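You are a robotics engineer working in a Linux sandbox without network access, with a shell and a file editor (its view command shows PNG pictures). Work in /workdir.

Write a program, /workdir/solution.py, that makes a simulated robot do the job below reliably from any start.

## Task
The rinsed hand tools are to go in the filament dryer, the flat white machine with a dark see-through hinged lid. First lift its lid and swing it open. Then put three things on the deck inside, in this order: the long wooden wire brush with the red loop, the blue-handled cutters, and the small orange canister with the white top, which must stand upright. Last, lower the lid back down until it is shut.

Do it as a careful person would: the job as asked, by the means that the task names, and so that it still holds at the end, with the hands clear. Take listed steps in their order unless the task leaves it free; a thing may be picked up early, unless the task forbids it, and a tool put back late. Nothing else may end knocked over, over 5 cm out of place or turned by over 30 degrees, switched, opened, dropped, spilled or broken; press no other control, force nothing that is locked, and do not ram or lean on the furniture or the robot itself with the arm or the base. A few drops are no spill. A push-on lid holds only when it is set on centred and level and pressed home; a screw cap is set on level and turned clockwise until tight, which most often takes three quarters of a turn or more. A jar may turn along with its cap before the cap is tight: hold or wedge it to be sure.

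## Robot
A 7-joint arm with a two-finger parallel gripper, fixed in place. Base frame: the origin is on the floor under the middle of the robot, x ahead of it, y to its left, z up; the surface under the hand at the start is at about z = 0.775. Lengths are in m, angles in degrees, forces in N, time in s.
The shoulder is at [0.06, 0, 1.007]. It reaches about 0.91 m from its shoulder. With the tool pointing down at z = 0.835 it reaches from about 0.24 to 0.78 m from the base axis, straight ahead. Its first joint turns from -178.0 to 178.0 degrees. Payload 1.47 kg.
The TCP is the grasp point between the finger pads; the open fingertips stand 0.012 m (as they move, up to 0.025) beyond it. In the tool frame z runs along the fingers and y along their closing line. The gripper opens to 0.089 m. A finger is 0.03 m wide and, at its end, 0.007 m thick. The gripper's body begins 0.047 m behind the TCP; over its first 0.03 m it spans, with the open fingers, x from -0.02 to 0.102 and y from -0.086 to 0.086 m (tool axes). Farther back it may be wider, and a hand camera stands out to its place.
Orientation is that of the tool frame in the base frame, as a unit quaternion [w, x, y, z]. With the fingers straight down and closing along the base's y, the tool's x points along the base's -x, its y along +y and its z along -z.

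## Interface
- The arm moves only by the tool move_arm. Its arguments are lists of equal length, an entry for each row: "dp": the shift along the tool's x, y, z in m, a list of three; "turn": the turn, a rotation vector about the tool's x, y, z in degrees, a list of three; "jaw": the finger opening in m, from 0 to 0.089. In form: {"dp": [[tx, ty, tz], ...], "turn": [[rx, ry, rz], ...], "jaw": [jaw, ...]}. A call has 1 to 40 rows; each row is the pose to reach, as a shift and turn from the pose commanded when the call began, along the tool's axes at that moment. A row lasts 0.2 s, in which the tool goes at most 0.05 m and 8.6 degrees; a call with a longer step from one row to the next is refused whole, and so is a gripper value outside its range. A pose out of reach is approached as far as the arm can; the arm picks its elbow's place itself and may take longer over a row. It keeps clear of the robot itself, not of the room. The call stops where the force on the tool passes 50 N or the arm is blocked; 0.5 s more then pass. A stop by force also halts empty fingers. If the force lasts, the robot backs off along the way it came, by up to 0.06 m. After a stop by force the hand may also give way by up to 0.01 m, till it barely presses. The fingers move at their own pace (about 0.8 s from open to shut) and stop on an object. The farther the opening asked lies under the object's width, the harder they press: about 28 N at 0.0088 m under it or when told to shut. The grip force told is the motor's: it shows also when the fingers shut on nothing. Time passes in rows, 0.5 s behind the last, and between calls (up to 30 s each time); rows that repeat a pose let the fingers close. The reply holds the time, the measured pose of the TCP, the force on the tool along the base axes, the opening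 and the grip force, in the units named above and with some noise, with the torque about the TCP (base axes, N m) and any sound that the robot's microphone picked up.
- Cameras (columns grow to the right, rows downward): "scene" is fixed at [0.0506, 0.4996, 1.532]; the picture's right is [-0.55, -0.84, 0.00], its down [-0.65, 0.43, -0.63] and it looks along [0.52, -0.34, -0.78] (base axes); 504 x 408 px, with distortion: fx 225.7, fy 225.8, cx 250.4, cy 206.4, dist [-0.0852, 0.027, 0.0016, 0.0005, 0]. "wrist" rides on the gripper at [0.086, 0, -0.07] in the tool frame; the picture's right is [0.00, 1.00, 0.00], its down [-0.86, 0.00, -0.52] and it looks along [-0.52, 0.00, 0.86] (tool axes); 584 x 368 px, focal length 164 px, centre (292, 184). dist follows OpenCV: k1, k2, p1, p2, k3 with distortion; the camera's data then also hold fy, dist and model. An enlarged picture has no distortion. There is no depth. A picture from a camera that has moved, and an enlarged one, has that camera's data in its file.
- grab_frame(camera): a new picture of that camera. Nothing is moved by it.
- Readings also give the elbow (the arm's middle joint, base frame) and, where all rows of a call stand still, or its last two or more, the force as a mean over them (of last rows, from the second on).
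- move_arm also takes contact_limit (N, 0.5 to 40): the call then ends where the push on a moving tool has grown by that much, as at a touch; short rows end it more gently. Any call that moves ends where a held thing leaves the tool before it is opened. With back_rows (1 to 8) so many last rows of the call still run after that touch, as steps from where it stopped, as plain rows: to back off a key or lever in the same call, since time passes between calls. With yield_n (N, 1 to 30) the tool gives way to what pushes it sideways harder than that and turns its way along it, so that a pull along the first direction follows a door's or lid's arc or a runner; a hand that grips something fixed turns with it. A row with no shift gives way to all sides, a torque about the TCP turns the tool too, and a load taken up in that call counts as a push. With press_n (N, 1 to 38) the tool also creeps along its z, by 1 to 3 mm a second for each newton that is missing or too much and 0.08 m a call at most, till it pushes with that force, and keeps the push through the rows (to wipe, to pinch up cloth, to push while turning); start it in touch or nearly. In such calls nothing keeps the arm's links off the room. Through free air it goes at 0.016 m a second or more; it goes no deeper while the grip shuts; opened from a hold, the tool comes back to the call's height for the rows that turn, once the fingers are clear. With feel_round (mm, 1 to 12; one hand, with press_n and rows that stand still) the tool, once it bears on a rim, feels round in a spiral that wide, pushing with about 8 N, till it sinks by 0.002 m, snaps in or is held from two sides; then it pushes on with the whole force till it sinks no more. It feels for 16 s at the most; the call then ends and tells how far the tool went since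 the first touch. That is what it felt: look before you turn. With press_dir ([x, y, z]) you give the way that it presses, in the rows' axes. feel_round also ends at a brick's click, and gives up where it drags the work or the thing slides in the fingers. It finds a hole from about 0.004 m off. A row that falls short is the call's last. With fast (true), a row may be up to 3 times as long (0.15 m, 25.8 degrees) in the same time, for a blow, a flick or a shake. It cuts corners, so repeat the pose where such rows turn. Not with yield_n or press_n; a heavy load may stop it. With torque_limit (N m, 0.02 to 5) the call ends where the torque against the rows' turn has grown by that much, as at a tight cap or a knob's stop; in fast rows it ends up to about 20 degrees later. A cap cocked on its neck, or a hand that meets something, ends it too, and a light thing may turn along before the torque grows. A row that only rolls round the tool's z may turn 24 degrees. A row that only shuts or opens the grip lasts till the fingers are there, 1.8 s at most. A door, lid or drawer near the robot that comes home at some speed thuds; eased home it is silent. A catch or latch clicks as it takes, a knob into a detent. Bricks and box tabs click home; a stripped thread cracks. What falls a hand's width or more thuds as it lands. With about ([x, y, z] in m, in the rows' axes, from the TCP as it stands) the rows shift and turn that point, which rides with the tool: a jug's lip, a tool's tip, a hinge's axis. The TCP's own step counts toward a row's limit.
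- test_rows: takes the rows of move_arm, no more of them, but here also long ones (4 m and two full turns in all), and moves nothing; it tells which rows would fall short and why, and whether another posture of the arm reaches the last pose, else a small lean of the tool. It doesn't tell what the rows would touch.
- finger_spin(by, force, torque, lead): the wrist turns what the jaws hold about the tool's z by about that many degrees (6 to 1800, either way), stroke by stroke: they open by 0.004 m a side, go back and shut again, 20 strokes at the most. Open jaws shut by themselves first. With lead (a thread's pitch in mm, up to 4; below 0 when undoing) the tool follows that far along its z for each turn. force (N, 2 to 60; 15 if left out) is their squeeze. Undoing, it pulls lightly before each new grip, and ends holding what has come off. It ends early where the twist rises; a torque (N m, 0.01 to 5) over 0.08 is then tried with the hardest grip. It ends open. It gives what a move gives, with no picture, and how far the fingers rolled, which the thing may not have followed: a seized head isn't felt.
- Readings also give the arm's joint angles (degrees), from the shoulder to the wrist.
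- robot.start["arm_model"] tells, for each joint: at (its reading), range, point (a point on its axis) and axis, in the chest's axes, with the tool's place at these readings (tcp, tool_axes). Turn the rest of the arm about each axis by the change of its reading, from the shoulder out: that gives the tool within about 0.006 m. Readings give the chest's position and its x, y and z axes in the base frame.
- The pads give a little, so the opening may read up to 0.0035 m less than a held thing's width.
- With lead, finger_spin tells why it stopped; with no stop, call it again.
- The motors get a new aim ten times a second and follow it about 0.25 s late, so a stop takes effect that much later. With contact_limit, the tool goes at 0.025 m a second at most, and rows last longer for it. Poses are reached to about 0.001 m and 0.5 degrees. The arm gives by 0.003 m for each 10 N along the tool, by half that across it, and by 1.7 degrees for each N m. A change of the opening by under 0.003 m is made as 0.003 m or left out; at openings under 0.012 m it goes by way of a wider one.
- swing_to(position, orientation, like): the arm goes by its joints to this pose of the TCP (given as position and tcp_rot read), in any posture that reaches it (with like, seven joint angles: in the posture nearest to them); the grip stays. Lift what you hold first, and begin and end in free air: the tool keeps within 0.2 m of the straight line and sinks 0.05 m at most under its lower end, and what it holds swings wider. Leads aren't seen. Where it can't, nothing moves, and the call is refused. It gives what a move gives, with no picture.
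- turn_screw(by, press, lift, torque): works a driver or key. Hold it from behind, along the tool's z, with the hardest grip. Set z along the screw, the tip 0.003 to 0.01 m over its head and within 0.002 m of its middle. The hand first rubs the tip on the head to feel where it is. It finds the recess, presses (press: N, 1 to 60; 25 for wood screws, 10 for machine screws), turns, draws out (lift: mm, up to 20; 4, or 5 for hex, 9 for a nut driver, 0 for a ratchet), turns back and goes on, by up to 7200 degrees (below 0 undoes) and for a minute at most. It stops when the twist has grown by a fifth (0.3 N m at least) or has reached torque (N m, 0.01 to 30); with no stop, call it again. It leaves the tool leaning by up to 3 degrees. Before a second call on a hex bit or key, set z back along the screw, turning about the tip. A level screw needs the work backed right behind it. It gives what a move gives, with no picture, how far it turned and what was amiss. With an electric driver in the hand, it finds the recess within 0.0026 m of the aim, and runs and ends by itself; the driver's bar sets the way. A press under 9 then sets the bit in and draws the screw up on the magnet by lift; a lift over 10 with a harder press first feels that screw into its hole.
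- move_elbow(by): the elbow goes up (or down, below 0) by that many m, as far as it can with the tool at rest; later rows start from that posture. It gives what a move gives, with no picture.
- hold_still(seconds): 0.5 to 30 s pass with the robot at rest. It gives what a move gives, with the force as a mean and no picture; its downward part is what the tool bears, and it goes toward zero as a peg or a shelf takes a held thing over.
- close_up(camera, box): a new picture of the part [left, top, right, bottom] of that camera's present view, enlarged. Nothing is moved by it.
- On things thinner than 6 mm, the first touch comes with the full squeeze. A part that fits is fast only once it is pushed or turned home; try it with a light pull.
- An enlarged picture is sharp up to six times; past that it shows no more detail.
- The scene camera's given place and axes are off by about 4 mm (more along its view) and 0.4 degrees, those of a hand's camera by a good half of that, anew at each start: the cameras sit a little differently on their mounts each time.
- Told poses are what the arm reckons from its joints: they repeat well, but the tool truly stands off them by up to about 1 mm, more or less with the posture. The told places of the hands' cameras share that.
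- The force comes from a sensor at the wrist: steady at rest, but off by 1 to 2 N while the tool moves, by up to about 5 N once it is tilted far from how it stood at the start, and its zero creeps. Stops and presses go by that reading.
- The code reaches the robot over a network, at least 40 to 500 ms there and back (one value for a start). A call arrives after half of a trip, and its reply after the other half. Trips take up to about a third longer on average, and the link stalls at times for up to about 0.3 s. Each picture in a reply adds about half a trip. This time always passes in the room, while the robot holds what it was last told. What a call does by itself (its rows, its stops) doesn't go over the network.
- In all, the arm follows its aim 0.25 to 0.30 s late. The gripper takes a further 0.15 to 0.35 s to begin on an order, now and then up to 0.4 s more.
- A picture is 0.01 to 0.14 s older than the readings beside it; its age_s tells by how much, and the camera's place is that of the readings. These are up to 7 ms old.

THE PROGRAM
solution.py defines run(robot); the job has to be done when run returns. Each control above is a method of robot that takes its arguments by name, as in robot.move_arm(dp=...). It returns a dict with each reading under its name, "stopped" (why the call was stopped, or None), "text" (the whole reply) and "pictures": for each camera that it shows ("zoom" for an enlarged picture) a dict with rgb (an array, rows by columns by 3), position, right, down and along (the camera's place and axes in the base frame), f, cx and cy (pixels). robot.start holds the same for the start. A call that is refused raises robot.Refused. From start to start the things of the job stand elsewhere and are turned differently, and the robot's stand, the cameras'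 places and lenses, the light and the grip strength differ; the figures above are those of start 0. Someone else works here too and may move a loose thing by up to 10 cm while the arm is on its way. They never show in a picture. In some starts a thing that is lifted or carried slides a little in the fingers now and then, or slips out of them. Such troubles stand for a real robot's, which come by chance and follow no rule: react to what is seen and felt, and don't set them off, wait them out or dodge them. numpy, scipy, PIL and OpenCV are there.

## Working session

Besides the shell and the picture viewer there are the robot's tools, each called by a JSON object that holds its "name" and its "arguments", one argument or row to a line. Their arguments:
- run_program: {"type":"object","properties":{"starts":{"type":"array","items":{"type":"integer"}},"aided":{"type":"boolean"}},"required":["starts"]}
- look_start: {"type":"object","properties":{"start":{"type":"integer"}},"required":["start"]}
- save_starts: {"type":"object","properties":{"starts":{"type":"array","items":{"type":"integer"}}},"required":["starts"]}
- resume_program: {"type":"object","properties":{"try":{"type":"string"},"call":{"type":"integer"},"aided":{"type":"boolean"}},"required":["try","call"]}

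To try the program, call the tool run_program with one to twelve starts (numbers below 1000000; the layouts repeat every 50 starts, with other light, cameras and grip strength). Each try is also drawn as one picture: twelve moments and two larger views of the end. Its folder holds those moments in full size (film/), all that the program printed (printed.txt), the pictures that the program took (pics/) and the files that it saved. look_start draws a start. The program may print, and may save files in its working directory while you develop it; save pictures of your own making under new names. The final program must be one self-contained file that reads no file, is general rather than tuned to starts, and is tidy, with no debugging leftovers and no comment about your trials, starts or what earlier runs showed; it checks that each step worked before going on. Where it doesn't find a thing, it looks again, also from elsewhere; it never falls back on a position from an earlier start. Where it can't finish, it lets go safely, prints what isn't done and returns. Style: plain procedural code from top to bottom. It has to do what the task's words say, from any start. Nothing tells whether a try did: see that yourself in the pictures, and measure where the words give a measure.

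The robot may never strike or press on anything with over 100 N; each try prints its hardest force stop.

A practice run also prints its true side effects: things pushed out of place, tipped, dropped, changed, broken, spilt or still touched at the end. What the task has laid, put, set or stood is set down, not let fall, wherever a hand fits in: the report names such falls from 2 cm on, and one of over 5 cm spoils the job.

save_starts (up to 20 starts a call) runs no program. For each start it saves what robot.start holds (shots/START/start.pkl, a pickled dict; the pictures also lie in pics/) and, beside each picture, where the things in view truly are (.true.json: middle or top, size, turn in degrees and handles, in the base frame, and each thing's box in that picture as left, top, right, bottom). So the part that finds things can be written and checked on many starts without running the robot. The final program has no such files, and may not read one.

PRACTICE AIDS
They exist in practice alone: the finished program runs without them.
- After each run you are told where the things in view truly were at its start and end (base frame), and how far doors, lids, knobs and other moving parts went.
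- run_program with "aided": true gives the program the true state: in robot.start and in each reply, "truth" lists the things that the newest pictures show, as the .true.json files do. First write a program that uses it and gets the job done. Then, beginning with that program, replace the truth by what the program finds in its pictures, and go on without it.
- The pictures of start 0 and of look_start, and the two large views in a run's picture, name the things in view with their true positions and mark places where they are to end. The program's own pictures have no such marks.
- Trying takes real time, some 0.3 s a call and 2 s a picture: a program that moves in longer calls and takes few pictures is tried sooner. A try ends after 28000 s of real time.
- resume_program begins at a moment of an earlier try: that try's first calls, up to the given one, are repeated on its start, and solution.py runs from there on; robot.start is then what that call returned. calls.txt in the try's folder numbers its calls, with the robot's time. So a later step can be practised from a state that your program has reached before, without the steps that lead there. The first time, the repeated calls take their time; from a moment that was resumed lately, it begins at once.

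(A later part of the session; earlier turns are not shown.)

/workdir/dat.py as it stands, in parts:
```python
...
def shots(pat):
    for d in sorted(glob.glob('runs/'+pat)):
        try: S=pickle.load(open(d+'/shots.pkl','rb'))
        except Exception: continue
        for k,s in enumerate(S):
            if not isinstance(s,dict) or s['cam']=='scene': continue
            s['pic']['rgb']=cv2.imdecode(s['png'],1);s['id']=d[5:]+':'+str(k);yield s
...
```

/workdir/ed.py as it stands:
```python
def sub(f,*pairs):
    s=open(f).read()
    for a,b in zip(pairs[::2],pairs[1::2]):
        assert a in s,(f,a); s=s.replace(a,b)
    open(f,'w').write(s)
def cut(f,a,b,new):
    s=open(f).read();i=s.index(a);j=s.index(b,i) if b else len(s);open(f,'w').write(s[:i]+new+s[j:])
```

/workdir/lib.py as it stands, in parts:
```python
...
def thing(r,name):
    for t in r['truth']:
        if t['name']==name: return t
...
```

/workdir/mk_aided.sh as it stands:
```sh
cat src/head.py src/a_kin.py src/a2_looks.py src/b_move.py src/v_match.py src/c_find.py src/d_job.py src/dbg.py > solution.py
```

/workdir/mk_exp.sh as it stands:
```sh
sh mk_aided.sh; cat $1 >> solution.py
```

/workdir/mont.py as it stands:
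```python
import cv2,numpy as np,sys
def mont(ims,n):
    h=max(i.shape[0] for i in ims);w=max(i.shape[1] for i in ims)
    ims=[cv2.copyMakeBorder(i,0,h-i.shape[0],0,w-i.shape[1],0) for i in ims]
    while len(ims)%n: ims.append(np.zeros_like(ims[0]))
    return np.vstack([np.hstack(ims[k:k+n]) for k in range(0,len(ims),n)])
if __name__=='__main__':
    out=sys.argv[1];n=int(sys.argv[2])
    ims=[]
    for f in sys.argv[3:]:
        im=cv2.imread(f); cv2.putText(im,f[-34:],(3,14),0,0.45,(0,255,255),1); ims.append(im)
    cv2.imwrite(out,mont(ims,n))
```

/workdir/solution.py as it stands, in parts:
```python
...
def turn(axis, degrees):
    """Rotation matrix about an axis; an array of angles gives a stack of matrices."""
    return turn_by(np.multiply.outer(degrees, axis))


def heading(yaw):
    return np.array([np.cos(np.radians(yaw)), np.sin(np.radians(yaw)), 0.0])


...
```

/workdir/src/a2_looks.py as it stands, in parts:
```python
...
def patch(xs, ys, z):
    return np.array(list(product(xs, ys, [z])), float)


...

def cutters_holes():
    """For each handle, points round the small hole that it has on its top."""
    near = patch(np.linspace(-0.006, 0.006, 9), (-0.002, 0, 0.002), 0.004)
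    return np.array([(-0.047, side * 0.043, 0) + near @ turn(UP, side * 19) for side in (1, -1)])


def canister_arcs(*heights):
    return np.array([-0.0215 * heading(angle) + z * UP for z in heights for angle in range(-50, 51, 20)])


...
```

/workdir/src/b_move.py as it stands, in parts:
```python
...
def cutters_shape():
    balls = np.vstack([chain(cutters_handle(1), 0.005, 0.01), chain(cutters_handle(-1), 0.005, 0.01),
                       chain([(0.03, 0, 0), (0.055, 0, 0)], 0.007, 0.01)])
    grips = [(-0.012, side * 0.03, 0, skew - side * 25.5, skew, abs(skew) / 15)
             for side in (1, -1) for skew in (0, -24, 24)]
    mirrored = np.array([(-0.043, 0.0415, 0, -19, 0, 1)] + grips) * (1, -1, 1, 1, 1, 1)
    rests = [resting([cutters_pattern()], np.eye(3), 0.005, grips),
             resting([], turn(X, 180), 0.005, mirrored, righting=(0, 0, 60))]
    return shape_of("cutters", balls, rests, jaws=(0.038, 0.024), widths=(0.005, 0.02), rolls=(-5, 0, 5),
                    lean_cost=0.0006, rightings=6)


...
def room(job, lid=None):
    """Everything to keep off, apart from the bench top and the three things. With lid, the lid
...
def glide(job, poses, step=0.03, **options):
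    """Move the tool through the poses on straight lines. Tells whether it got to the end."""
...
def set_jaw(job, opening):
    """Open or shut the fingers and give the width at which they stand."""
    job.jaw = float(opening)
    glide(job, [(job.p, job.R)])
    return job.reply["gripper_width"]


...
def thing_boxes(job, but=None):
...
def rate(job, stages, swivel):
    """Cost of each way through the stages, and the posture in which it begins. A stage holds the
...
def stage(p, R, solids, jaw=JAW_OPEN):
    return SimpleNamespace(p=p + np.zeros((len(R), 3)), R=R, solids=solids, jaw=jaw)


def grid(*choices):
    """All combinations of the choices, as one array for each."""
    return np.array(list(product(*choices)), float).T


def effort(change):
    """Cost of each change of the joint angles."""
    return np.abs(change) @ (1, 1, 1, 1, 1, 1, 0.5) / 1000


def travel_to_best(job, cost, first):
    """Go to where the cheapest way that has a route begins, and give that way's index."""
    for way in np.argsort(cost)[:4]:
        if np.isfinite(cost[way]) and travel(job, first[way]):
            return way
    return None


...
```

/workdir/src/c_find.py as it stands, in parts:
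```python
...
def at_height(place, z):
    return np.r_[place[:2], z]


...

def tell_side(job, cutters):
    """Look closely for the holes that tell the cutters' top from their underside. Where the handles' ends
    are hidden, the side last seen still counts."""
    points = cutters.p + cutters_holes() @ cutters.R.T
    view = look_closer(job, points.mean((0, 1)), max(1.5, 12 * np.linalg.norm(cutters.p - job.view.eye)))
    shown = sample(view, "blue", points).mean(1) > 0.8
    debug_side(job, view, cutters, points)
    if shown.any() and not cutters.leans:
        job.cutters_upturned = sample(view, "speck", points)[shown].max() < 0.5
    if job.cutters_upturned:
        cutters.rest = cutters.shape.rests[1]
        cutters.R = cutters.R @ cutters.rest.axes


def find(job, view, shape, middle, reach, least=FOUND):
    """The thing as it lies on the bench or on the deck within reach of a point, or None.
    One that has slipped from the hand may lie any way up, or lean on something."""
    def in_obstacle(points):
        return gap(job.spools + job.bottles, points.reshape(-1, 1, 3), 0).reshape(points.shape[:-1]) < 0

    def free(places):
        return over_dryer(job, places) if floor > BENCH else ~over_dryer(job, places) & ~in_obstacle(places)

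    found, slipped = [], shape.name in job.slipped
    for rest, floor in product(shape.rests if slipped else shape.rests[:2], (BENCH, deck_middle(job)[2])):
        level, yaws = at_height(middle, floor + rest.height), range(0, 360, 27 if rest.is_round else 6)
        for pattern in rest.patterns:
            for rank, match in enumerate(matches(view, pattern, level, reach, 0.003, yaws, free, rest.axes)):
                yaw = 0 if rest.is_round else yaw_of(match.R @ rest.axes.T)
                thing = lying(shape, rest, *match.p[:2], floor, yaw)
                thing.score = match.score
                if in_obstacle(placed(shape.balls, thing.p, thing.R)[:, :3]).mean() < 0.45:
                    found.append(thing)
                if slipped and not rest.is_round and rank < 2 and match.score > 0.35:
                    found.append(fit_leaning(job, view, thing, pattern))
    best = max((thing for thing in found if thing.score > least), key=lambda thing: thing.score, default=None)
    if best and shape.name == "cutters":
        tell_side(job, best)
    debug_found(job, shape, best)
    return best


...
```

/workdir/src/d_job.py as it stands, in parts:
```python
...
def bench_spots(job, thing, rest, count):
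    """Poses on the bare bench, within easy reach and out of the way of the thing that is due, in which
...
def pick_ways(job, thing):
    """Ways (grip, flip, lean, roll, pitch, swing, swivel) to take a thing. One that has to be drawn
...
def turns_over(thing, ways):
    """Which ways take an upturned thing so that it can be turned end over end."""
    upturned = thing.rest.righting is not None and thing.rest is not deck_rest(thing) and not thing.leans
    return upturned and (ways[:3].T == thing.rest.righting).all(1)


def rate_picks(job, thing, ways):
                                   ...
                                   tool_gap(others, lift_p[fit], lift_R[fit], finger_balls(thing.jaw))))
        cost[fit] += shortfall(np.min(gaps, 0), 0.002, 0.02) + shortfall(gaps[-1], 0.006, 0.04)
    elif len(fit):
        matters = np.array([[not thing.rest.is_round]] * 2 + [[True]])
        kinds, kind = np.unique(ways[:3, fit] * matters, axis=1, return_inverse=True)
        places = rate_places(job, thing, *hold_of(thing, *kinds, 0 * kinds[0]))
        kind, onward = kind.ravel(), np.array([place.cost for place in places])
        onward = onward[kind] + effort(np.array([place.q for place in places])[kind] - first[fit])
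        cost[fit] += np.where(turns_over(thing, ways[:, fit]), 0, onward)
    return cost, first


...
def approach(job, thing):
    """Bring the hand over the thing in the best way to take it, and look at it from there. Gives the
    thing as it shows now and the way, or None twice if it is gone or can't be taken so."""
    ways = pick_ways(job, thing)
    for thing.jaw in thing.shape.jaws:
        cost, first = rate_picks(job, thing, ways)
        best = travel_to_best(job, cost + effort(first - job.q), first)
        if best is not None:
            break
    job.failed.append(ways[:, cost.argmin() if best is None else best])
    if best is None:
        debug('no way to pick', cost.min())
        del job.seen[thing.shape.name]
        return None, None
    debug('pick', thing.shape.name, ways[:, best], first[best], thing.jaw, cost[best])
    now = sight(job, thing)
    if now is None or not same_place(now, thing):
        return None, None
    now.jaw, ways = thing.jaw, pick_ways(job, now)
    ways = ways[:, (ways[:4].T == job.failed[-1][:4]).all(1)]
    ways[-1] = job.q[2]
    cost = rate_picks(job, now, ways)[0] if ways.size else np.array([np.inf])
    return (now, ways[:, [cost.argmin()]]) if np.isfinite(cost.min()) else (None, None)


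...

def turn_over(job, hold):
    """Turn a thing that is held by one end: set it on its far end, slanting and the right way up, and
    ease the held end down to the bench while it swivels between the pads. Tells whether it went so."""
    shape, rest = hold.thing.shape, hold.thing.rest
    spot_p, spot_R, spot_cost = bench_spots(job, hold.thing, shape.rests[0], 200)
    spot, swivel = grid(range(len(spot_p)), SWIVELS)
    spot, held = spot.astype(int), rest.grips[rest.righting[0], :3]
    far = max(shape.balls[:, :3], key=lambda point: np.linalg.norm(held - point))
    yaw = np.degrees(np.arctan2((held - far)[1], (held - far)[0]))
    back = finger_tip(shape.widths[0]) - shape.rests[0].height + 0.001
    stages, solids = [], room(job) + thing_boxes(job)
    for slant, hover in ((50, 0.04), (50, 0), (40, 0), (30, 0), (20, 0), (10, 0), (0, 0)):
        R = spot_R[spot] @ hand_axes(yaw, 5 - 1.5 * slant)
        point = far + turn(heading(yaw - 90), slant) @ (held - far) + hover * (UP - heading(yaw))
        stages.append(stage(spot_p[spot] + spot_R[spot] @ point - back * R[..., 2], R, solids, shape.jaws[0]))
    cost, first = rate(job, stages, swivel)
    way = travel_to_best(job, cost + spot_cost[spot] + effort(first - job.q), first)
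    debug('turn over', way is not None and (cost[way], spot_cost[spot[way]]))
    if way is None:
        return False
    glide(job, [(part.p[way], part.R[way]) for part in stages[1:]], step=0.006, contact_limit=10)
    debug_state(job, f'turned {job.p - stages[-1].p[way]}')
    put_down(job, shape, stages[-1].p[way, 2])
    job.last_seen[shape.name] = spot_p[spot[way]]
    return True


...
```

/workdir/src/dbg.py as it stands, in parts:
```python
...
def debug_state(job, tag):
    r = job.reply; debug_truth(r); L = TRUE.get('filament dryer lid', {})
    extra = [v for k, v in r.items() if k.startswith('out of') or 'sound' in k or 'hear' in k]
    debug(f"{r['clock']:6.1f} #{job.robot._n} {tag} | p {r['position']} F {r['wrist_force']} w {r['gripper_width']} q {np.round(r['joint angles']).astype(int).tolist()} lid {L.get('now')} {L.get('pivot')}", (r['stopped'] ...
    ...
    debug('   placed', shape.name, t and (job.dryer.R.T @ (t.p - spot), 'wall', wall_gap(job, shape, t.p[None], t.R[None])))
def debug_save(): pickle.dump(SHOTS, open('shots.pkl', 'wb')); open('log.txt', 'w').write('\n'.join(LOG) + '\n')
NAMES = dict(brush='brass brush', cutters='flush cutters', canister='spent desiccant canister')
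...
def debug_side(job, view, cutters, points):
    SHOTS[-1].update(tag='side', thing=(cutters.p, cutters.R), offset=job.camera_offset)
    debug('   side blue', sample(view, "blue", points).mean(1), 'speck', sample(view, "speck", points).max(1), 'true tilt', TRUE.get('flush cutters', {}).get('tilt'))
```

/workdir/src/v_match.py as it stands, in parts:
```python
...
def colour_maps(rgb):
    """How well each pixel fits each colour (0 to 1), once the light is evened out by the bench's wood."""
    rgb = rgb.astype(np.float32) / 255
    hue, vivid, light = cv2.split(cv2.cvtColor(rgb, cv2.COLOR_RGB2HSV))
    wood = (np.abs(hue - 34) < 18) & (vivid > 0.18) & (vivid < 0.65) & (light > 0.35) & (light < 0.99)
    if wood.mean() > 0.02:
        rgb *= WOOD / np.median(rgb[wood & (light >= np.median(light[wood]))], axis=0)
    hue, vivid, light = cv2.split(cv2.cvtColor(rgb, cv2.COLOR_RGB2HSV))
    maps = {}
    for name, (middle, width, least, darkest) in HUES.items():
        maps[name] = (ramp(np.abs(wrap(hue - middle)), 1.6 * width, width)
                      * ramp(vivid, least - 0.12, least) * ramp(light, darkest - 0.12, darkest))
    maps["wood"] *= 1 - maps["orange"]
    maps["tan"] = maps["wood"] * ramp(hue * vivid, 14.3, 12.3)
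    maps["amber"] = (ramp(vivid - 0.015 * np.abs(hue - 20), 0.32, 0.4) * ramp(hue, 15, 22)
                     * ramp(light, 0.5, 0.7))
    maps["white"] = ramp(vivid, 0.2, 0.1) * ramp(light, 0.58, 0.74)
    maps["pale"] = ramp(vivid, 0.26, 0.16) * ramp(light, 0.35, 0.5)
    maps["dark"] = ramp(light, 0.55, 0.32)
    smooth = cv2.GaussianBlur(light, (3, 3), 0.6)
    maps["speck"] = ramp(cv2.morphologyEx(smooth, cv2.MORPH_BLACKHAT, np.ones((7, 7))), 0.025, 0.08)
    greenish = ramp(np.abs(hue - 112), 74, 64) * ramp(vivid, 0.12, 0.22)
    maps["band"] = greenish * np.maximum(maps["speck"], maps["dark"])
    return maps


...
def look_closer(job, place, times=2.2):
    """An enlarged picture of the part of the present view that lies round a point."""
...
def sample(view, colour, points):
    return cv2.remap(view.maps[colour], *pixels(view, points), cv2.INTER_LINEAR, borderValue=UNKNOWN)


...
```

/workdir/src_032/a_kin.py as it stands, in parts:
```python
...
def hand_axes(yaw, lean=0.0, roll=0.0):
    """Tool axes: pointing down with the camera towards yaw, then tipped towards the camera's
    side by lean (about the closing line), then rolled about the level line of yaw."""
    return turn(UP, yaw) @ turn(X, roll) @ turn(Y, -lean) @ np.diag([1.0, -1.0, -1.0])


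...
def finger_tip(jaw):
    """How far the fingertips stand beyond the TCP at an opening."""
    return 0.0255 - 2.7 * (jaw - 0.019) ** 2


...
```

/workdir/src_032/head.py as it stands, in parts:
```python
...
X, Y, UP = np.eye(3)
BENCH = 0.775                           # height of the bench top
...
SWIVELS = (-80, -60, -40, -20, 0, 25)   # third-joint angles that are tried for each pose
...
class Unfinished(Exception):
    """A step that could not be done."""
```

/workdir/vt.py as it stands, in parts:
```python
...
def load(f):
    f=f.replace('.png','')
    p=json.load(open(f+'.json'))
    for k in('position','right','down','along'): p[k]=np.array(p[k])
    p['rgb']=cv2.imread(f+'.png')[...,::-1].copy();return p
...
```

```bash
cd /workdir && sh lg.sh 033; for d in runs/033*; do echo == $d; grep -E "side blue|stunt|turn over" $d/log.txt | cut -c1-100; done
```

```text
== runs/033_start253 Done: the three things are in the dryer and its lid is shut.
| H | cut 1,0,0,0,0,0,-20 c6.5 w12 low0 | cut 0,0,60,5,0,0,0 c5.7 w0 FAILED#72 z0.802 | cut 1,0,0,0,0,0,0 c6.3 w12 low0 | cut 0,0,60,5,0,0,25 c5.8 w0 FAILED#119 z0.8021 stunt flipped | bru 2,0,30,-10,0,-30,-40 c5.4 w14 drawn14 low2 | bru 0,0,30,0,0,0,-20 c0.6 w16 low0 off2 wall28 | cut 3,180,30,0,0,0,-40 c1.8 w11 low0 off4 wall25 | can 3,0,20,0,0,0,-20 c1.7 w44 low-2 off0 wall43 | H lid1.0 lid0.1
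== runs/033_start257 Done: the three things are in the dryer and its lid is shut.
| H | cut 4,180,-10,0,0,0,0 c6.7 w12 low4 | cut 0,0,60,-5,0,0,-80 c3.8 w0 FAILED#80 z0.8025 | cut 0,0,60,0,0,0,-60 c5.2 w09 turn over ((0.7795810460319519), (5.2847 179.4 #108 turned [-0.0018 -0.0035  0.05 stunt flipped | bru 2,180,0,0,0,0,-40 c4.2 w24 drawn22 low0 | bru 0,0,20,0,0,0,-20 c0.5 w16 low1 off0 wall29 | cut 1,180,-10,-5,0,0,0 c6.1 w12 low-1 | cut 0,0,60,0,0,0,-80 c3.7 w09 turn over ((0.7195810460319519), (5.0539 358.7 #200 turned [ 0.0004 -0.0028  0.05 | cut 0,180,-10,0,0,0,0 c1.5 w12 low3 off0 wall23 | can 12,0,-30,0,0,0,-40 c1.3 w44 NOTCARRIED#240 z0.8892 left | can 12,180,40,0,0,0,-40 c1.3 w44 low18 off1 wall57 | H lid1.0 lid-0.1
== runs/033_start267 Done: the three things are in the dryer and its lid is shut.
| H | cut 1,0,0,0,0,0,-20 c6.2 w12 low0 | cut 0,0,60,0,0,0,25 c4.8 w0 FAILED#70 z0.8003 | cut 1,0,-10,0,0,0,0 c6.0 w12 low0 | cut 0,0,60,0,0,0,25 c4.5 w10 turn over ((1.9120721148274558), (5.6779 242.6 #123 turned [0.003  0.0005 0.055 ] stunt flipped | bru 2,0,20,-5,0,0,-60 c4.5 w26 drawn24 low0 | bru 0,0,30,-5,0,0,-40 c0.9 w16 low-1 off4 wall29 | cut 1,0,10,0,0,0,-40 c6.3 w12 low1 | cut 0,0,60,0,0,0,25 c4.6 w10 turn over ((1.4650586557002265), (5.4935 451.0 #228 turned [0.0031 0.002  0.0551] | cut 3,0,10,0,0,0,-20 c1.8 w12 low-2 off2 wall18 | can 3,0,-20,0,0,0,0 c1.2 w43 low3 | cut 3,180,30,-5,0,0,-20 c2.1 w11 low1 off3 wall26 | can 5,0,-20,0,0,0,0 c1.0 w43 low-2 off3 wall41 | H lid1.0 lid0.5
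== runs/033_start280 Done: the three things are in the dryer and its lid is shut.
| H | cut 1,0,20,0,0,0,-20 c6.5 w12 low0 | cut 1,0,20,0,0,0,0 c6.2 w12 low3 | cut 1,0,20,0,0,0,0 c6.2 w12 low1 | cut 1,0,20,0,0,0,0 c6.2 w12 low1 stunt flipped | bru 2,0,30,-10,0,0,-60 c5.0 w14 drawn14 low4 | bru 0,0,40,-5,0,0,-80 c1.3 w16 low2 off3 wall30 | cut 3,180,30,0,0,0,-80 c2.4 w11 low1 off3 wall26 | can 2,180,20,0,0,0,0 c1.3 w44 low3 off0 wall43 | H lid1.0 lid0.0
== runs/033_start253
   side blue [1. 1.] speck [1. 1.] true tilt 0
   side blue [0.25 1.  ] speck [0.25 1.  ] true tilt 0
   side blue [1. 1.] speck [1. 1.] true tilt 0
   side blue [1. 1.] speck [1. 1.] true tilt 0
   side blue [1. 1.] speck [1. 1.] true tilt 0
   side blue [1. 1.] speck [1. 1.] true tilt 0
   side blue [1. 1.] speck [1. 1.] true tilt 0
   side blue [1. 1.] speck [1. 1.] true tilt 0
   side blue [1. 1.] speck [1. 1.] true tilt 0
   side blue [1. 1.] speck [1. 1.] true tilt 0
stunt flipped
   side blue [1. 1.] speck [1. 1.] true tilt 0
   side blue [1. 1.] speck [1. 1.] true tilt 0
   side blue [1. 1.] speck [1. 1.] true tilt 0
   side blue [1. 1.] speck [1. 1.] true tilt 0
   side blue [1. 1.] speck [1. 1.] true tilt 1
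   side blue [1. 1.] speck [0.0572 1.    ] true tilt 1
   side blue [1. 1.] speck [1. 1.] true tilt 1
== runs/033_start257
   side blue [1. 1.] speck [1. 1.] true tilt 0
   side blue [1. 1.] speck [1. 1.] true tilt 0
   side blue [1. 1.] speck [1. 1.] true tilt 0
   side blue [1. 1.] speck [1. 1.] true tilt 0
   side blue [1. 1.] speck [1. 1.] true tilt 0
   side blue [1. 1.] speck [1. 1.] true tilt 0
   side blue [1. 1.] speck [1. 1.] true tilt 0
   side blue [1. 1.] speck [1. 1.] true tilt 0
   side blue [1. 1.] speck [1. 1.] true tilt 0
   side blue [1. 1.] speck [1. 1.] true tilt 0
turn over ((0.7795810460319519), (5.284736469698523))
stunt flipped
   side blue [1. 1.] speck [0.    0.015] true tilt 180
   side blue [1. 1.] speck [0.     0.0096] true tilt 180
   side blue [1. 1.] speck [0. 0.] true tilt 180
   side blue [1. 1.] speck [0. 0.] true tilt 180
   side blue [1. 1.] speck [0. 0.] true tilt 180
   side blue [1.     0.9453] speck [0.   0.25] true tilt 180
turn over ((0.7195810460319519), (5.053950105848461))
   side blue [1. 1.] speck [1. 1.] true tilt 0
   side blue [1. 1.] speck [1. 1.] true tilt 0
   side blue [1. 1.] speck [1. 1.] true tilt 1
   side blue [1. 1.] speck [1. 1.] true tilt 1
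   side blue [1. 1.] speck [1. 1.] true tilt 1
== runs/033_start267
   side blue [1. 1.] speck [1. 1.] true tilt 0
   side blue [1. 1.] speck [1. 1.] true tilt 0
   side blue [1. 1.] speck [1. 1.] true tilt 0
   side blue [1. 1.] speck [1. 1.] true tilt 0
   side blue [1. 1.] speck [1. 1.] true tilt 0
   side blue [1.     0.9983] speck [1. 1.] true tilt 0
   side blue [1. 1.] speck [1. 1.] true tilt 0
   side blue [1. 1.] speck [1. 1.] true tilt 0
   side blue [1. 1.] speck [1. 1.] true tilt 0
turn over ((1.9120721148274558), (5.677942626623303))
stunt flipped
   side blue [1. 1.] speck [0. 0.] true tilt 180
   side blue [1.     0.7643] speck [0.   0.25] true tilt 180
   side blue [0.25 1.  ] speck [0.25 0.  ] true tilt 180
   side blue [1. 1.] speck [0. 0.] true tilt 180
   side blue [1. 1.] speck [0. 0.] true tilt 180
   side blue [1. 1.] speck [0. 0.] true tilt 180
turn over ((1.4650586557002265), (5.4935395495179735))
   side blue [1. 1.] speck [1. 1.] true tilt 0
   side blue [1. 1.] speck [1. 1.] true tilt 0
   side blue [1. 1.] speck [1. 1.] true tilt 1
   side blue [1.   0.25] speck [0.0005 0.25  ] true tilt 1
   side blue [1.   0.25] speck [0.5625 0.25  ] true tilt 1
   side blue [1. 1.] speck [1. 1.] true tilt 1
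   side blue [1. 1.] speck [1. 1.] true tilt 1
   side blue [1. 1.] speck [1. 1.] true tilt 1
== runs/033_start280
   side blue [1. 1.] speck [1. 1.] true tilt 0
   side blue [1.   0.25] speck [1.   0.25] true tilt 0
   side blue [1.   0.25] speck [1.   0.25] true tilt 0
   side blue [1. 1.] speck [1. 1.] true tilt 0
   side blue [1. 1.] speck [1. 1.] true tilt 0
   side blue [1. 1.] speck [1. 1.] true tilt 0
   side blue [1. 1.] speck [1. 1.] true tilt 0
   side blue [1. 1.] speck [1. 1.] true tilt 0
   side blue [1. 1.] speck [1. 1.] true tilt 0
   side blue [1. 1.] speck [1. 1.] true tilt 0
   side blue [1. 1.] speck [1. 1.] true tilt 0
stunt flipped
   side blue [1. 1.] speck [1. 1.] true tilt 0
   side blue [1. 1.] speck [0.9978 1.    ] true tilt 0
   side blue [1. 1.] speck [1. 1.] true tilt 0
   side blue [1. 1.] speck [1. 1.] true tilt 1
   side blue [1. 1.] speck [0.7194 1.    ] true tilt 1
   side blue [1. 1.] speck [1. 1.] true tilt 1
```

```bash
cd /workdir && cat > sd.py <<'E'
import pickle, cv2, numpy as np, sys, glob
from mont import mont
out=[]
for d in sorted(glob.glob('runs/'+sys.argv[1]+'*')):
  for i,s in enumerate(pickle.load(open(d+'/shots.pkl','rb'))):
    if s['tag']!='side': continue
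    im=cv2.imdecode(s['png'],1); p=s['pic']; c,R=s['thing']
    ax=np.array([p['right'],p['down'],p['along']]).T
    u,v=np.meshgrid(np.linspace(-.07,-.02,100),np.linspace(.06,-.06,240))
    P=c+np.stack([u,v,0*u+.004],-1)@R.T
    L=(P-p['position']-ax@s['offset'])@ax
    o=cv2.remap(im,(p['cx']-.5+p['f']*L[...,0]/L[...,2]).astype('f'),(p['cy']-.5+p['f']*L[...,1]/L[...,2]).astype('f'),cv2.INTER_CUBIC)[...,::-1].copy()
    for sd in (1,-1):
        a=np.radians(19*sd); q=np.array([(-.006,-.002),(.006,-.002),(.006,.002),(-.006,.002)])@np.array([[np.cos(a),-np.sin(a)],[np.sin(a),np.cos(a)]])+(-.047,.043*sd)
        cv2.polylines(o,[np.c_[(q[:,0]+.07)*2000,(.06-q[:,1])*2000].round().astype(np.int32)],True,(0,255,255),1)
    cv2.putText(o,f"{d[-3:]}:{i} t{s['all']['flush cutters']['tilt']}",(0,125),0,.38,(0,0,0),1)
    out.append(o)
cv2.imwrite('v/sd.png',mont(out[:90],18))
E
python3 sd.py 033
```

```text
(no output)
```

View /workdir/v/sd.png

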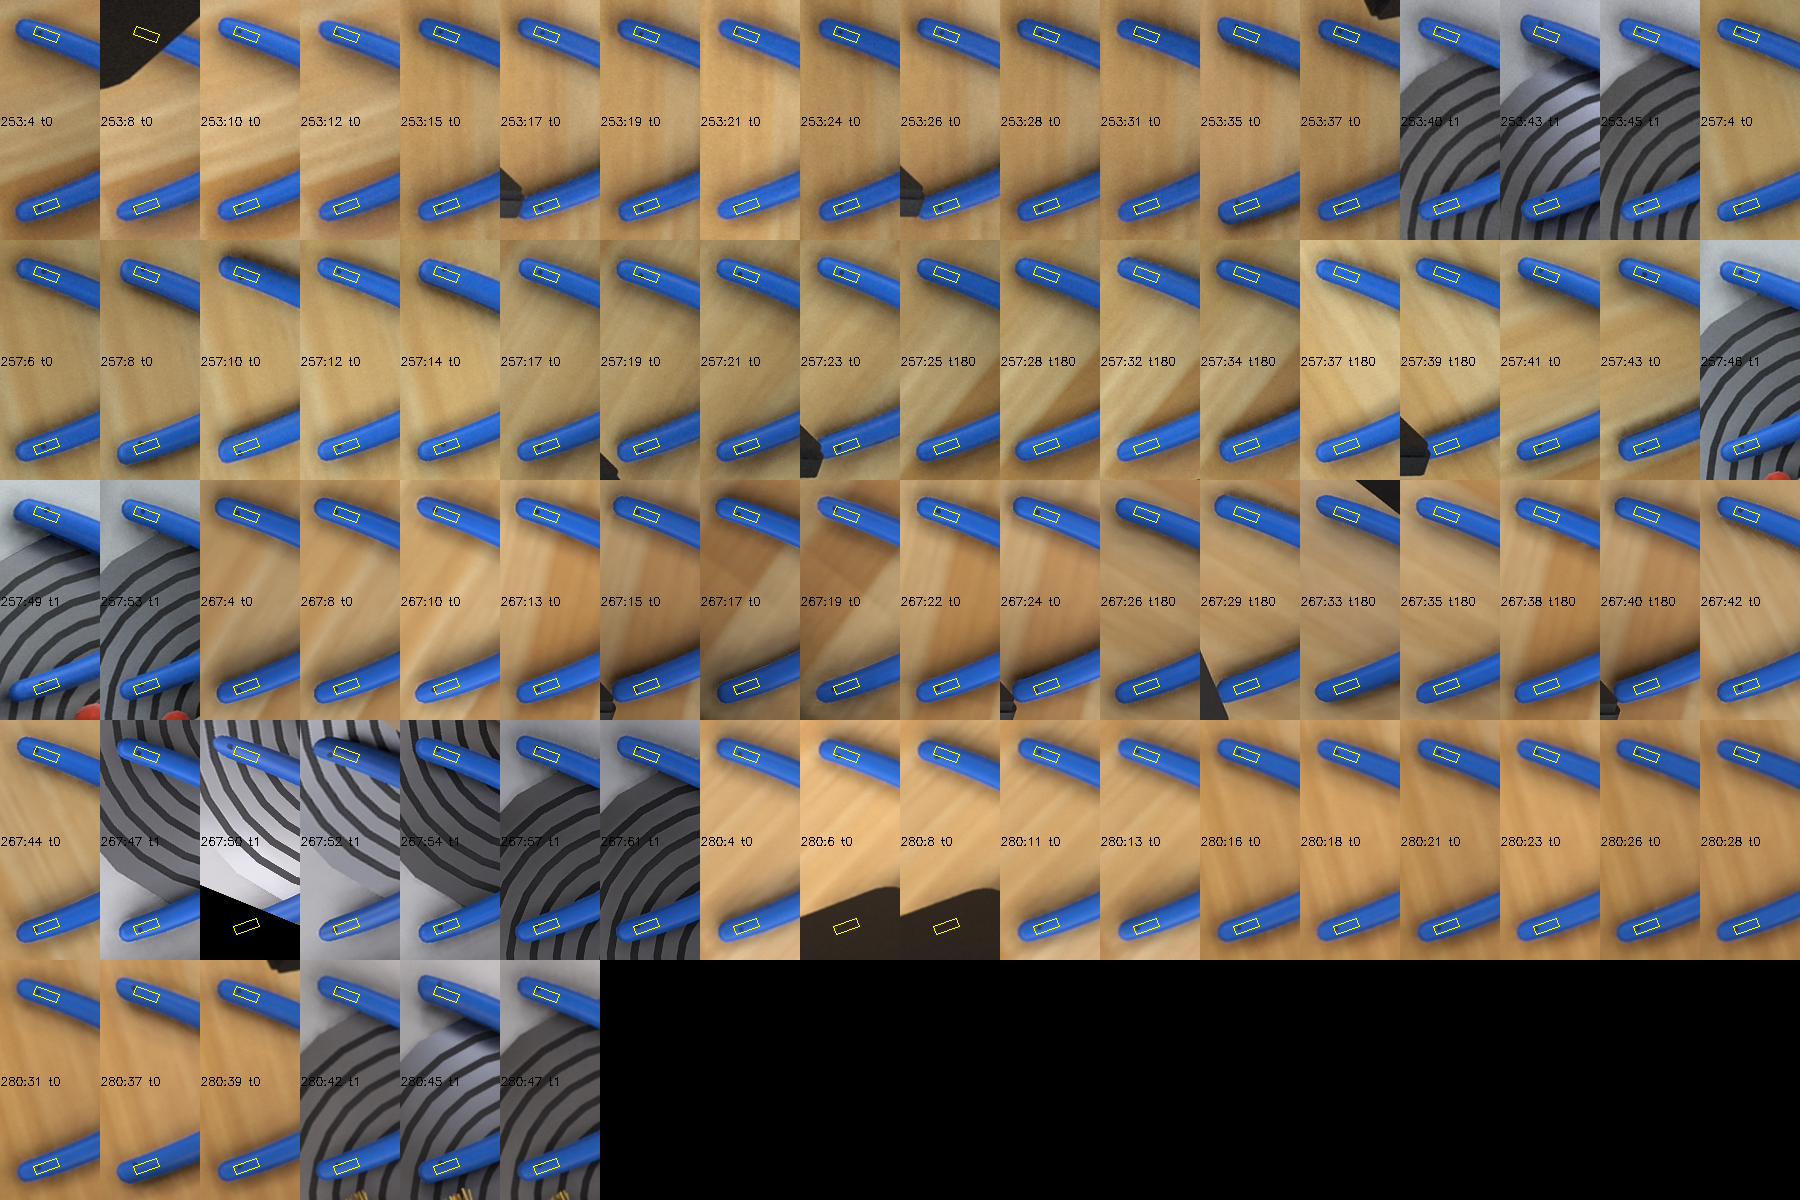

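```bash
cd /workdir && grep -A9 -E "^pick cutters \[ *0\. +0\. +60" runs/033_start2{53,57,67}/log.txt | grep -E "pick cutters|down|gripped|ERR" | cut -c15-200; grep -h "turned" runs/033*/log.txt | cut -c1-230
cat > x8.py <<'E'


def load_deck(job):
    """touch the bench with the finger corners"""
    spot = at_height(job.dryer.p + job.dryer.R @ (0.33, 0.22, 0), BENCH)
    for lean in (0, 30, 45, 60):
        yaw, sw = grid(range(0, 360, 15), SWIVELS)
        R = hand_axes(yaw, lean + 0 * yaw)
        solids = room(job) + thing_boxes(job)
        cost, first = rate(job, [stage(spot + h * UP, R, solids, .02) for h in (.08, .028)], sw)
        travel_to_best(job, cost + effort(first - job.q), first)
        set_jaw(job, .012)
        glide(job, [(spot + .036 * UP, job.R)])
        glide(job, [(spot + .01 * UP, job.R)], step=.001, contact_limit=2)
        debug_state(job, f'touch lean {lean} model {finger_tip(.012) * np.cos(np.radians(lean)) + .0135 * np.sin(np.radians(lean)) + BENCH:.4f}')
        glide(job, [(spot + .08 * UP, job.R)])
    raise Unfinished('test')
def open_lid(job): pass
E
sh mk_exp.sh x8.py
```

```text
253/log.txt:pick cutters [ 0.  0. 60.  5.  0.  0.  0.] [ 89.0969  -9.2795   0.     157.942  -97.213   50.071  149.255 ] 0.038 5.717968188000365
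253/log.txt-   cutters 0.97 rest 1 at [ 0.0568  0.2582 -0.047 ] yaw 44 | true [ 0.057  0.256 -0.047] tilt 0 ERR 2mm 0deg
253/log.txt- 145.6 #71 down [ 0.0004 -0.0003  0.0006] | p [0.2053, 0.3746, 0.8021] F [1.0, -0.3, 0.2] w 0.0375 q [85, 8, 5, 155, -107, 54, 166] lid 88.8 [0.442, 0.173, 0.833] stopped in 
253/log.txt- 147.2 #72 gripped | p [0.2054, 0.3745, 0.802] F [1.0, -0.7, -0.3] w 0.0 q [85, 8, 5, 155, -107, 54, 166] lid 88.8 [0.442, 0.173, 0.833] 
253/log.txt:pick cutters [ 0.  0. 60.  5.  0.  0. 25.] [ 64.035   -9.9799  25.     157.6256 -95.3131  46.483  149.6533] 0.038 5.779461694162819
253/log.txt-   cutters 0.97 rest 1 at [ 0.0561  0.2581 -0.047 ] yaw 44 | true [ 0.0556  0.256  -0.047 ] tilt 0 ERR 2mm -0deg
253/log.txt- 232.6 #118 down [0. 0. 0.] | p [0.2045, 0.3744, 0.8022] F [1.0, -0.6, 0.8] w 0.0375 q [64, 9, 27, 155, -107, 57, 165] lid 88.8 [0.442, 0.173, 0.833] 
253/log.txt- 234.4 #119 gripped | p [0.2044, 0.3742, 0.8021] F [1.0, -0.7, -0.3] w 0.0 q [64, 9, 27, 155, -108, 57, 165] lid 88.8 [0.442, 0.173, 0.833] 
257/log.txt:pick cutters [  0.   0.  60.  -5.   0.   0. -80.] [ 43.4667  80.3909 -80.      49.3316  53.037  145.8757 147.2423] 0.038 3.7578932062933497
257/log.txt-   cutters 1.00 rest 1 at [ 0.0547  0.2396 -0.047 ] yaw -149 | true [ 0.0544  0.24   -0.047 ] tilt 0 ERR 1mm 0deg
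257/log.txt- 132.4 #79 down [-0.0003  0.0003  0.001 ] | p [0.483, 0.1438, 0.8025] F [0.1, 0.4, 1.0] w 0.038 q [43, 83, -71, 52, 53, 137, 151] lid 89.4 [0.335, -0.09, 0.833] stopped in ro
257/log.txt- 134.0 #80 gripped | p [0.4829, 0.1438, 0.8025] F [0.2, 0.1, 0.2] w 0.0 q [43, 83, -71, 52, 53, 137, 151] lid 89.4 [0.335, -0.09, 0.833] 
257/log.txt-   brush 0.68 rest 0 at [ 0.34    0.4832 -0.044 ] yaw 88 | true [ 0.3369  0.4816 -0.044 ] tilt 5 ERR 3mm -2deg
257/log.txt:pick cutters [  0.   0.  60.   0.   0.   0. -60.] [ 47.3917  70.0313 -60.      56.0759  32.258  134.4397 152.7082] 0.038 5.174789564229336
257/log.txt-   cutters 0.97 rest 1 at [ 0.0469  0.234  -0.047 ] yaw -140 | true [ 0.0468  0.2348 -0.047 ] tilt 0 ERR 1mm 1deg
257/log.txt- 156.7 #95 down [0.0001 0.     0.0009] | p [0.4716, 0.1522, 0.8004] F [0.1, 0.3, 0.3] w 0.0377 q [47, 74, -55, 58, 34, 127, 155] lid 89.4 [0.335, -0.09, 0.833] stopped in row
257/log.txt- 158.2 #96 gripped | p [0.4717, 0.1524, 0.8008] F [0.0, 0.9, 1.3] w 0.0099 q [47, 74, -55, 58, 34, 127, 155] lid 89.4 [0.335, -0.09, 0.833] 
257/log.txt:pick cutters [  0.   0.  60.   0.   0.   0. -80.] [  45.4792   75.1619  -80.       79.1996   98.9764  138.9727 -150.3804] 0.038 3.7258149625654284
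257/log.txt-   cutters 0.97 rest 1 at [ 0.1759  0.3885 -0.047 ] yaw 149 | true [ 0.1763  0.3863 -0.047 ] tilt 180 ERR 2mm -179deg
257/log.txt- 337.9 #188 down [-0.     -0.0002  0.0012] | p [0.5444, 0.2161, 0.8007] F [-0.4, 0.6, 1.0] w 0.0377 q [43, 78, -71, 78, 96, 130, -154] lid 88.2 [0.335, -0.09, 0.833] stopped 
257/log.txt- 339.6 #189 gripped | p [0.5444, 0.2159, 0.8011] F [-0.1, 0.4, 1.9] w 0.0099 q [43, 78, -71, 78, 96, 131, -154] lid 88.2 [0.335, -0.09, 0.833] 
267/log.txt:pick cutters [ 0.  0. 60.  0.  0.  0. 25.] [  51.7982    0.73     25.      146.6151 -120.411    37.7998  147.2268] 0.038 4.785379400675092
267/log.txt-   cutters 0.99 rest 1 at [ 0.1853  0.2504 -0.047 ] yaw 59 | true [ 0.185   0.2486 -0.047 ] tilt 0 ERR 2mm -0deg
267/log.txt- 139.8 #69 down [0. 0. 0.] | p [0.2433, 0.4456, 0.8004] F [-0.2, -0.7, 2.7] w 0.0376 q [64, 15, 14, 145, -130, 48, 159] lid 89.4 [0.371, 0.174, 0.833] 
267/log.txt- 141.5 #70 gripped | p [0.2429, 0.4453, 0.8003] F [-0.6, -1.2, 4.1] w 0.0 q [65, 15, 14, 145, -130, 48, 159] lid 89.4 [0.371, 0.174, 0.833] 
267/log.txt:pick cutters [ 0.  0. 60.  0.  0.  0. 25.] [  51.3749    0.5527   25.      146.7472 -121.5562   37.2741  147.6815] 0.038 4.541318158948949
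267/log.txt-   cutters 0.99 rest 1 at [ 0.186   0.2501 -0.047 ] yaw 59 | true [ 0.1857  0.2479 -0.047 ] tilt 0 ERR 2mm 0deg
267/log.txt- 221.4 #115 down [0. 0. 0.] | p [0.2443, 0.4449, 0.8003] F [0.1, -0.7, 2.9] w 0.0383 q [54, 16, 24, 145, -130, 50, 157] lid 89.4 [0.371, 0.174, 0.833] 
267/log.txt- 223.8 #116 gripped | p [0.2438, 0.4451, 0.8007] F [-0.7, -0.7, 4.0] w 0.0101 q [54, 15, 24, 145, -130, 49, 157] lid 89.4 [0.371, 0.174, 0.833] 
267/log.txt:pick cutters [ 0.  0. 60.  0.  0.  0. 25.] [  51.346     0.6466   25.      146.6403 -121.7429   37.2096  147.7033] 0.038 4.553866908855607
267/log.txt-   cutters 1.00 rest 1 at [ 0.186   0.2507 -0.047 ] yaw 59 | true [ 0.186   0.2504 -0.047 ] tilt 180 ERR 0mm -180deg
267/log.txt- 419.6 #211 down [-0.0004 -0.0005  0.0007] | p [0.2429, 0.4446, 0.8002] F [-0.3, 0.0, 0.8] w 0.0376 q [52, 16, 26, 146, -130, 50, 157] lid 88.0 [0.371, 0.174, 0.832] stopped 
267/log.txt- 421.2 #212 gripped | p [0.2433, 0.4453, 0.8005] F [-0.7, 0.3, 1.4] w 0.0101 q [52, 16, 26, 146, -130, 50, 157] lid 88.0 [0.371, 0.174, 0.832] 
 179.4 #108 turned [-0.0018 -0.0035  0.0558] | p [0.5086, 0.2046, 0.8567] F [-0.1, 0.4, 0.0] w 0.0 q [47, 48, -15, 72, -16, 102, -33] lid 89.4 [0.335, -0.09, 0.833] stopped in row 15: the held thing left the tool; the commanded po
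 358.7 #200 turned [ 0.0004 -0.0028  0.0555] | p [0.5117, 0.2277, 0.8564] F [-0.3, 0.0, 0.9] w 0.0 q [39, 36, 6, 92, -40, 88, -38] lid 88.2 [0.335, -0.09, 0.833] stopped in row 15: the held thing left the tool; the commanded pose 
 242.6 #123 turned [0.003  0.0005 0.055 ] | p [0.1925, 0.3618, 0.8559] F [-0.6, 0.0, 0.2] w 0.0 q [84, -3, 8, 150, -68, 53, -43] lid 89.4 [0.371, 0.174, 0.833] stopped in row 15: the held thing left the tool; the commanded pose is
 451.0 #228 turned [0.0031 0.002  0.0551] | p [0.3337, 0.5219, 0.856] F [0.0, 0.1, 0.3] w 0.0 q [82, 20, -20, 121, -109, 16, -48] lid 88.0 [0.371, 0.174, 0.832] stopped in row 15: the held thing left the tool; the commanded pose i
```

{"name": "run_program", "arguments": {
  "starts": [37],
  "aided": true
}}

```text
start 37: the program ran to its end; ended at 94 s after 57 calls; force stops 0; side effects: none; picture: runs/034_start37/film.png
truly, at the start (base frame, m): filament dryer lid middle [0.42, -0.24, 0.888], turned to -0.0 degrees (shut 0.0, open 100.0); brass brush middle [0.623, 0.244, 0.788], turned 0.0 degrees; flush cutters middle [0.438, 0.07, 0.78], turned 42.0 degrees; spent desiccant canister middle [0.748, 0.099, 0.801], turned -117.0 degrees; isopropyl bottle cap middle [0.293, 0.162, 0.928], turned 91.0 degrees; isopropyl bottle middle [0.293, 0.162, 0.854], turned 91.0 degrees
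truly, at the end (base frame, m): filament dryer lid middle [0.42, -0.24, 0.888], turned to -0.0 degrees (shut 0.0, open 100.0); brass brush middle [0.623, 0.244, 0.788], turned 0.0 degrees; flush cutters middle [0.438, 0.07, 0.78], turned 42.0 degrees; spent desiccant canister middle [0.748, 0.099, 0.801], turned -117.0 degrees; filament dryer start button middle [0.568, -0.142, 0.819], slid to -0.0 (shut 0.0, open 0.004); flush cutters handle middle [0.412, 0.023, 0.78], turned to -0.0 degrees (shut 0.0, open 19.0); filament dryer heat dial middle [0.573, -0.275, 0.824], turned to 0.0 degrees (shut 0.0, open 120.0); filament dryer middle [0.435, -0.24, 0.808], turned 90.0 degrees; untrimmed phone stand middle [0.67, -0.32, 0.815], turned 90.0 degrees; filament dryer power switch middle [0.58, -0.334, 0.822], turned to -0.0 degrees (shut 0.0, open 44.0); red filament spool middle [0.523, 0.326, 0.808], turned -12.0 degrees; yellow filament spool middle [0.728, 0.324, 0.808], turned -39.0 degrees; isopropyl bottle middle [0.293, 0.162, 0.854], turned 91.0 degrees; isopropyl bottle cap middle [0.293, 0.162, 0.928], turned 91.0 degrees; filament dryer plug middle [0.24, -0.14, 0.83], turned -6.0 degrees; grey filament spool middle [0.322, 0.314, 0.808], turned -10.0 degrees
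truly, parts that move: filament dryer lid turns from 0 (shut) to 100 (open) degrees: -0 at the start, -0 to -0 on the way, -0 at the end; flush cutters handle turns from 0 (shut) to 19 (open) degrees: -0 at the start, -0 to -0 on the way, -0 at the end; winder take up turntable turns from 0 (shut) to 360 (open) degrees: -0 at the start, -0 to -0 on the way, -0 at the end; spool winder crank turns from 0 (shut) to 360 (open) degrees: -0 at the start, -0 to -0 on the way, -0 at the end; filament dryer heat dial turns from 0 (shut) to 120 (open) degrees: 0 at the start, 0 to 0 on the way, 0 at the end; filament dryer power switch turns from 0 (shut) to 44 (open) degrees: -0 at the start, -0 to -0 on the way, -0 at the end; filament dryer start button slides from 0 (shut) to 4 (open) mm: -0 at the start, -0 to -0 on the way, -0 at the end; winder supply turntable turns from 0 (shut) to 360 (open) degrees: 0 at the start, 0 to 0 on the way, 0 at the end
Not done (test): brush not laid, cutters not laid, canister not laid
```

```bash
cd /workdir && grep touch runs/034*/log.txt | cut -c1-110; python3 - <<'E'
from ed import *
cut('src/a2_looks.py','def cutters_holes','def canister_arcs','''def cutters_holes():
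    """For each handle, points round the small hole that it has on its top."""
    near = patch(np.linspace(-0.006, 0.006, 13), np.linspace(-0.005, 0.005, 11), 0.006)
    return np.array([(-0.05, side * 0.0445, 0) + near @ turn(UP, side * 19) for side in (1, -1)])


''')
sub('src/b_move.py','(-0.043, 0.0415, 0, -19, 0, 1)','(-0.024, 0.0345, 0, -20, 0, 0)')
sub('src/v_match.py','''    greenish = ''','''    maps["hole"] = maps["speck"] * cv2.erode(maps["blue"], np.ones((5, 5)))
    greenish = ''')
cut('src/c_find.py','def tell_side','def find(job','''def tell_side(job, cutters):
    """Look closely for the holes that tell the cutters' top from their underside. Where the handles' ends
    don't show well, the side last seen still counts."""
    points = cutters.p + cutters_holes() @ cutters.R.T
    view = look_closer(job, points.mean((0, 1)), max(1.5, 12 * np.linalg.norm(cutters.p - job.view.eye)))
    debug_side(job, view, cutters, points)
    if sample(view, "hole", points).max() > 0.5:
        job.cutters_upturned = False
    elif sample(view, "blue", points).mean(1).min() > 0.7 and not cutters.leans:
        job.cutters_upturned = True
    if job.cutters_upturned:
        cutters.rest = cutters.shape.rests[1]
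        cutters.R = cutters.R @ cutters.rest.axes


''')
sub('src/dbg.py','''sample(view, "speck", points).max(1)''','''sample(view, "hole", points).max(1)''')
cut('src/d_job.py','def turn_over','    cost, first = rate(job, stages, swivel)\n    way = travel_to_best(job, cost + spot','''def turn_over(job, hold):
    """Turn a thing that is held by one end: set it on its far end, slanting and the right way up, and
    ease the held end down to the bench while it swivels between the pads. Tells whether it went so."""
    shape = hold.thing.shape
    spot_p, spot_R, spot_cost = bench_spots(job, hold.thing, shape.rests[0], 200)
    spot, swivel = grid(range(len(spot_p)), SWIVELS)
    spot, held = spot.astype(int), at_height(hold.p[0] + hold.R[0] @ PAD_CORNER, 0)
    far = max(shape.balls[:, :3], key=lambda point: np.linalg.norm(held - point))
    yaw = np.degrees(np.arctan2((held - far)[1], (held - far)[0]))
    stages, solids = [], room(job) + thing_boxes(job)
    for slant, hover in ((55, 0.04), (55, 0), (44, 0), (33, 0), (22, 0), (11, 0), (0, 0)):
        R = spot_R[spot] @ hand_axes(yaw, 5 - 70 * slant / 55)
        point = far + turn(heading(yaw - 90), slant) @ (held - far) + hover * (UP - heading(yaw))
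        stages.append(stage(spot_p[spot] + spot_R[spot] @ point - R @ PAD_CORNER, R, solids, shape.jaws[0]))
''')
sub('src/d_job.py','np.where(turns_over(thing, ways[:, fit]), 0, onward)','np.where(turns_over(thing, ways[:, fit]), 0.03 * roll[fit] ** 2, onward)')
sub('src/head.py','''POLE = ''','''PAD_CORNER = np.array([-0.01, 0, 0.021])    # where a steeply leaning hand pinches a flat thing
POLE = ''')
sub('src/dbg.py','def debug_save(): ','''JOBS = []
def debug_job(job):
    j = copy(job); j.robot = None; j.view = None; j.reply = {k: v for k, v in job.reply.items() if k != 'pictures'}; JOBS.append(pickle.dumps(j))
def debug_save(): pickle.dump(JOBS, open('jobs.pkl', 'wb')); ''')
sub('src/d_job.py','''    ways = pick_ways(job, thing)
    for thing.jaw''','''    ways = pick_ways(job, thing)
    debug_job(job)
    for thing.jaw''')
E
sed -n 15,32p src/head.py
sh mk_aided.sh; cat > sd2.py <<'E'
import pickle, cv2, numpy as np, sys, glob
import solution as s
from types import SimpleNamespace as N
rows=[]
for d in sorted(glob.glob('runs/'+sys.argv[1]+'*')):
  for i,h in enumerate(pickle.load(open(d+'/shots.pkl','rb'))):
    if h['tag']!='side': continue
    p=h['pic']; c,R=h['thing']; ax=np.array([p['right'],p['down'],p['along']]).T
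    v=N(eye=p['position']+ax@h['offset'],axes=ax,f=p['f'],cx=p['cx']-.5,cy=p['cy']-.5,maps=s.colour_maps(cv2.imdecode(h['png'],1)))
    P=c+s.cutters_holes()@R.T; e=v.eye-c
    rows.append((d[-3:],i,h['all']['flush cutters']['tilt'],*s.sample(v,'hole',P).max(1),*s.sample(v,'blue',P).mean(1),np.degrees(np.arccos(e[2]/np.linalg.norm(e)))))
for r in rows:
    if r[2]>90 or min(r[3:5])<.9 or min(r[5:7])<.8: print('%s:%d t%d hole %.2f %.2f blue %.2f %.2f slant %.0f'%r)
print(len(rows))
E
python3 sd2.py 033
```

```text
  67.8 #41 touch lean 0 model 0.8004 | p [0.6156, -0.022, 0.8013] F [-0.3, -0.1, 0.5] w 0.0119 q [-2, 28, 0, 1
  76.6 #47 touch lean 30 model 0.8037 | p [0.6158, -0.0221, 0.805] F [-0.6, -0.5, 0.5] w 0.0119 q [9, 28, -2, 
  85.0 #52 touch lean 45 model 0.8025 | p [0.6155, -0.0222, 0.8043] F [-0.5, -0.7, 0.7] w 0.0119 q [14, 31, -2
  92.9 #57 touch lean 60 model 0.7994 | p [0.6156, -0.0216, 0.8014] F [0.1, -0.5, 0.8] w 0.0119 q [19, 37, -2,
import cv2
import numpy as np
from scipy.spatial import KDTree
from scipy.spatial.transform import Rotation

X, Y, UP = np.eye(3)
BENCH = 0.775                           # height of the bench top
JAW_OPEN = 0.089
STRETCHED = 27.0                        # elbow angle at which the arm is as good as straight
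SWIVELS = (-80, -60, -40, -20, 0, 25)   # third-joint angles that are tried for each pose
CAMERA = np.array([0.086, 0, -0.07])    # wrist camera in the tool frame
PAD_CORNER = np.array([-0.01, 0, 0.021])    # where a steeply leaning hand pinches a flat thing
POLE = (-0.1, 0.165)                    # the scene camera's pole on the robot's stand

# The dryer's own frame lies on the hinge: x towards the handle, y along the hinge, z up.
HINGE_HEIGHT = 0.052
HANDLE = np.array([0.285, 0, 0.06])
DECK = np.array([0.13, 0, 0.003])       # middle of the deck's top
253:8 t0 hole 0.00 1.00 blue 0.00 0.90 slant 33
253:17 t0 hole 1.00 1.00 blue 0.96 0.75 slant 28
253:26 t0 hole 1.00 1.00 blue 0.95 0.75 slant 28
257:8 t0 hole 1.00 1.00 blue 0.79 0.91 slant 36
257:14 t0 hole 1.00 1.00 blue 0.78 0.94 slant 40
257:23 t0 hole 1.00 1.00 blue 1.00 0.71 slant 28
257:25 t180 hole 0.01 0.04 blue 0.90 0.93 slant 7
257:28 t180 hole 0.00 0.02 blue 0.91 0.85 slant 30
257:32 t180 hole 0.00 0.00 blue 0.94 0.83 slant 31
257:34 t180 hole 0.06 0.00 blue 0.90 0.83 slant 39
257:37 t180 hole 0.00 0.00 blue 0.87 0.94 slant 1
257:39 t180 hole 0.00 0.00 blue 0.94 0.72 slant 28
257:43 t0 hole 1.00 1.00 blue 0.99 0.78 slant 40
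257:46 t1 hole 1.00 1.00 blue 0.78 0.99 slant 13
257:49 t1 hole 1.00 1.00 blue 0.78 0.91 slant 51
267:17 t0 hole 1.00 0.85 blue 1.00 0.93 slant 19
267:26 t180 hole 0.00 0.00 blue 0.91 0.99 slant 10
267:29 t180 hole 0.00 0.00 blue 0.93 0.82 slant 33
267:33 t180 hole 0.00 0.00 blue 0.93 1.00 slant 35
267:35 t180 hole 0.00 0.00 blue 0.97 0.98 slant 16
267:38 t180 hole 0.00 0.00 blue 0.93 0.98 slant 0
267:40 t180 hole 0.00 0.00 blue 0.97 0.86 slant 28
267:50 t1 hole 1.00 0.25 blue 0.95 0.25 slant 47
267:52 t1 hole 1.00 0.87 blue 0.92 0.84 slant 50
280:6 t0 hole 1.00 0.00 blue 0.98 0.00 slant 24
280:8 t0 hole 1.00 0.00 blue 0.95 0.00 slant 24
78
```

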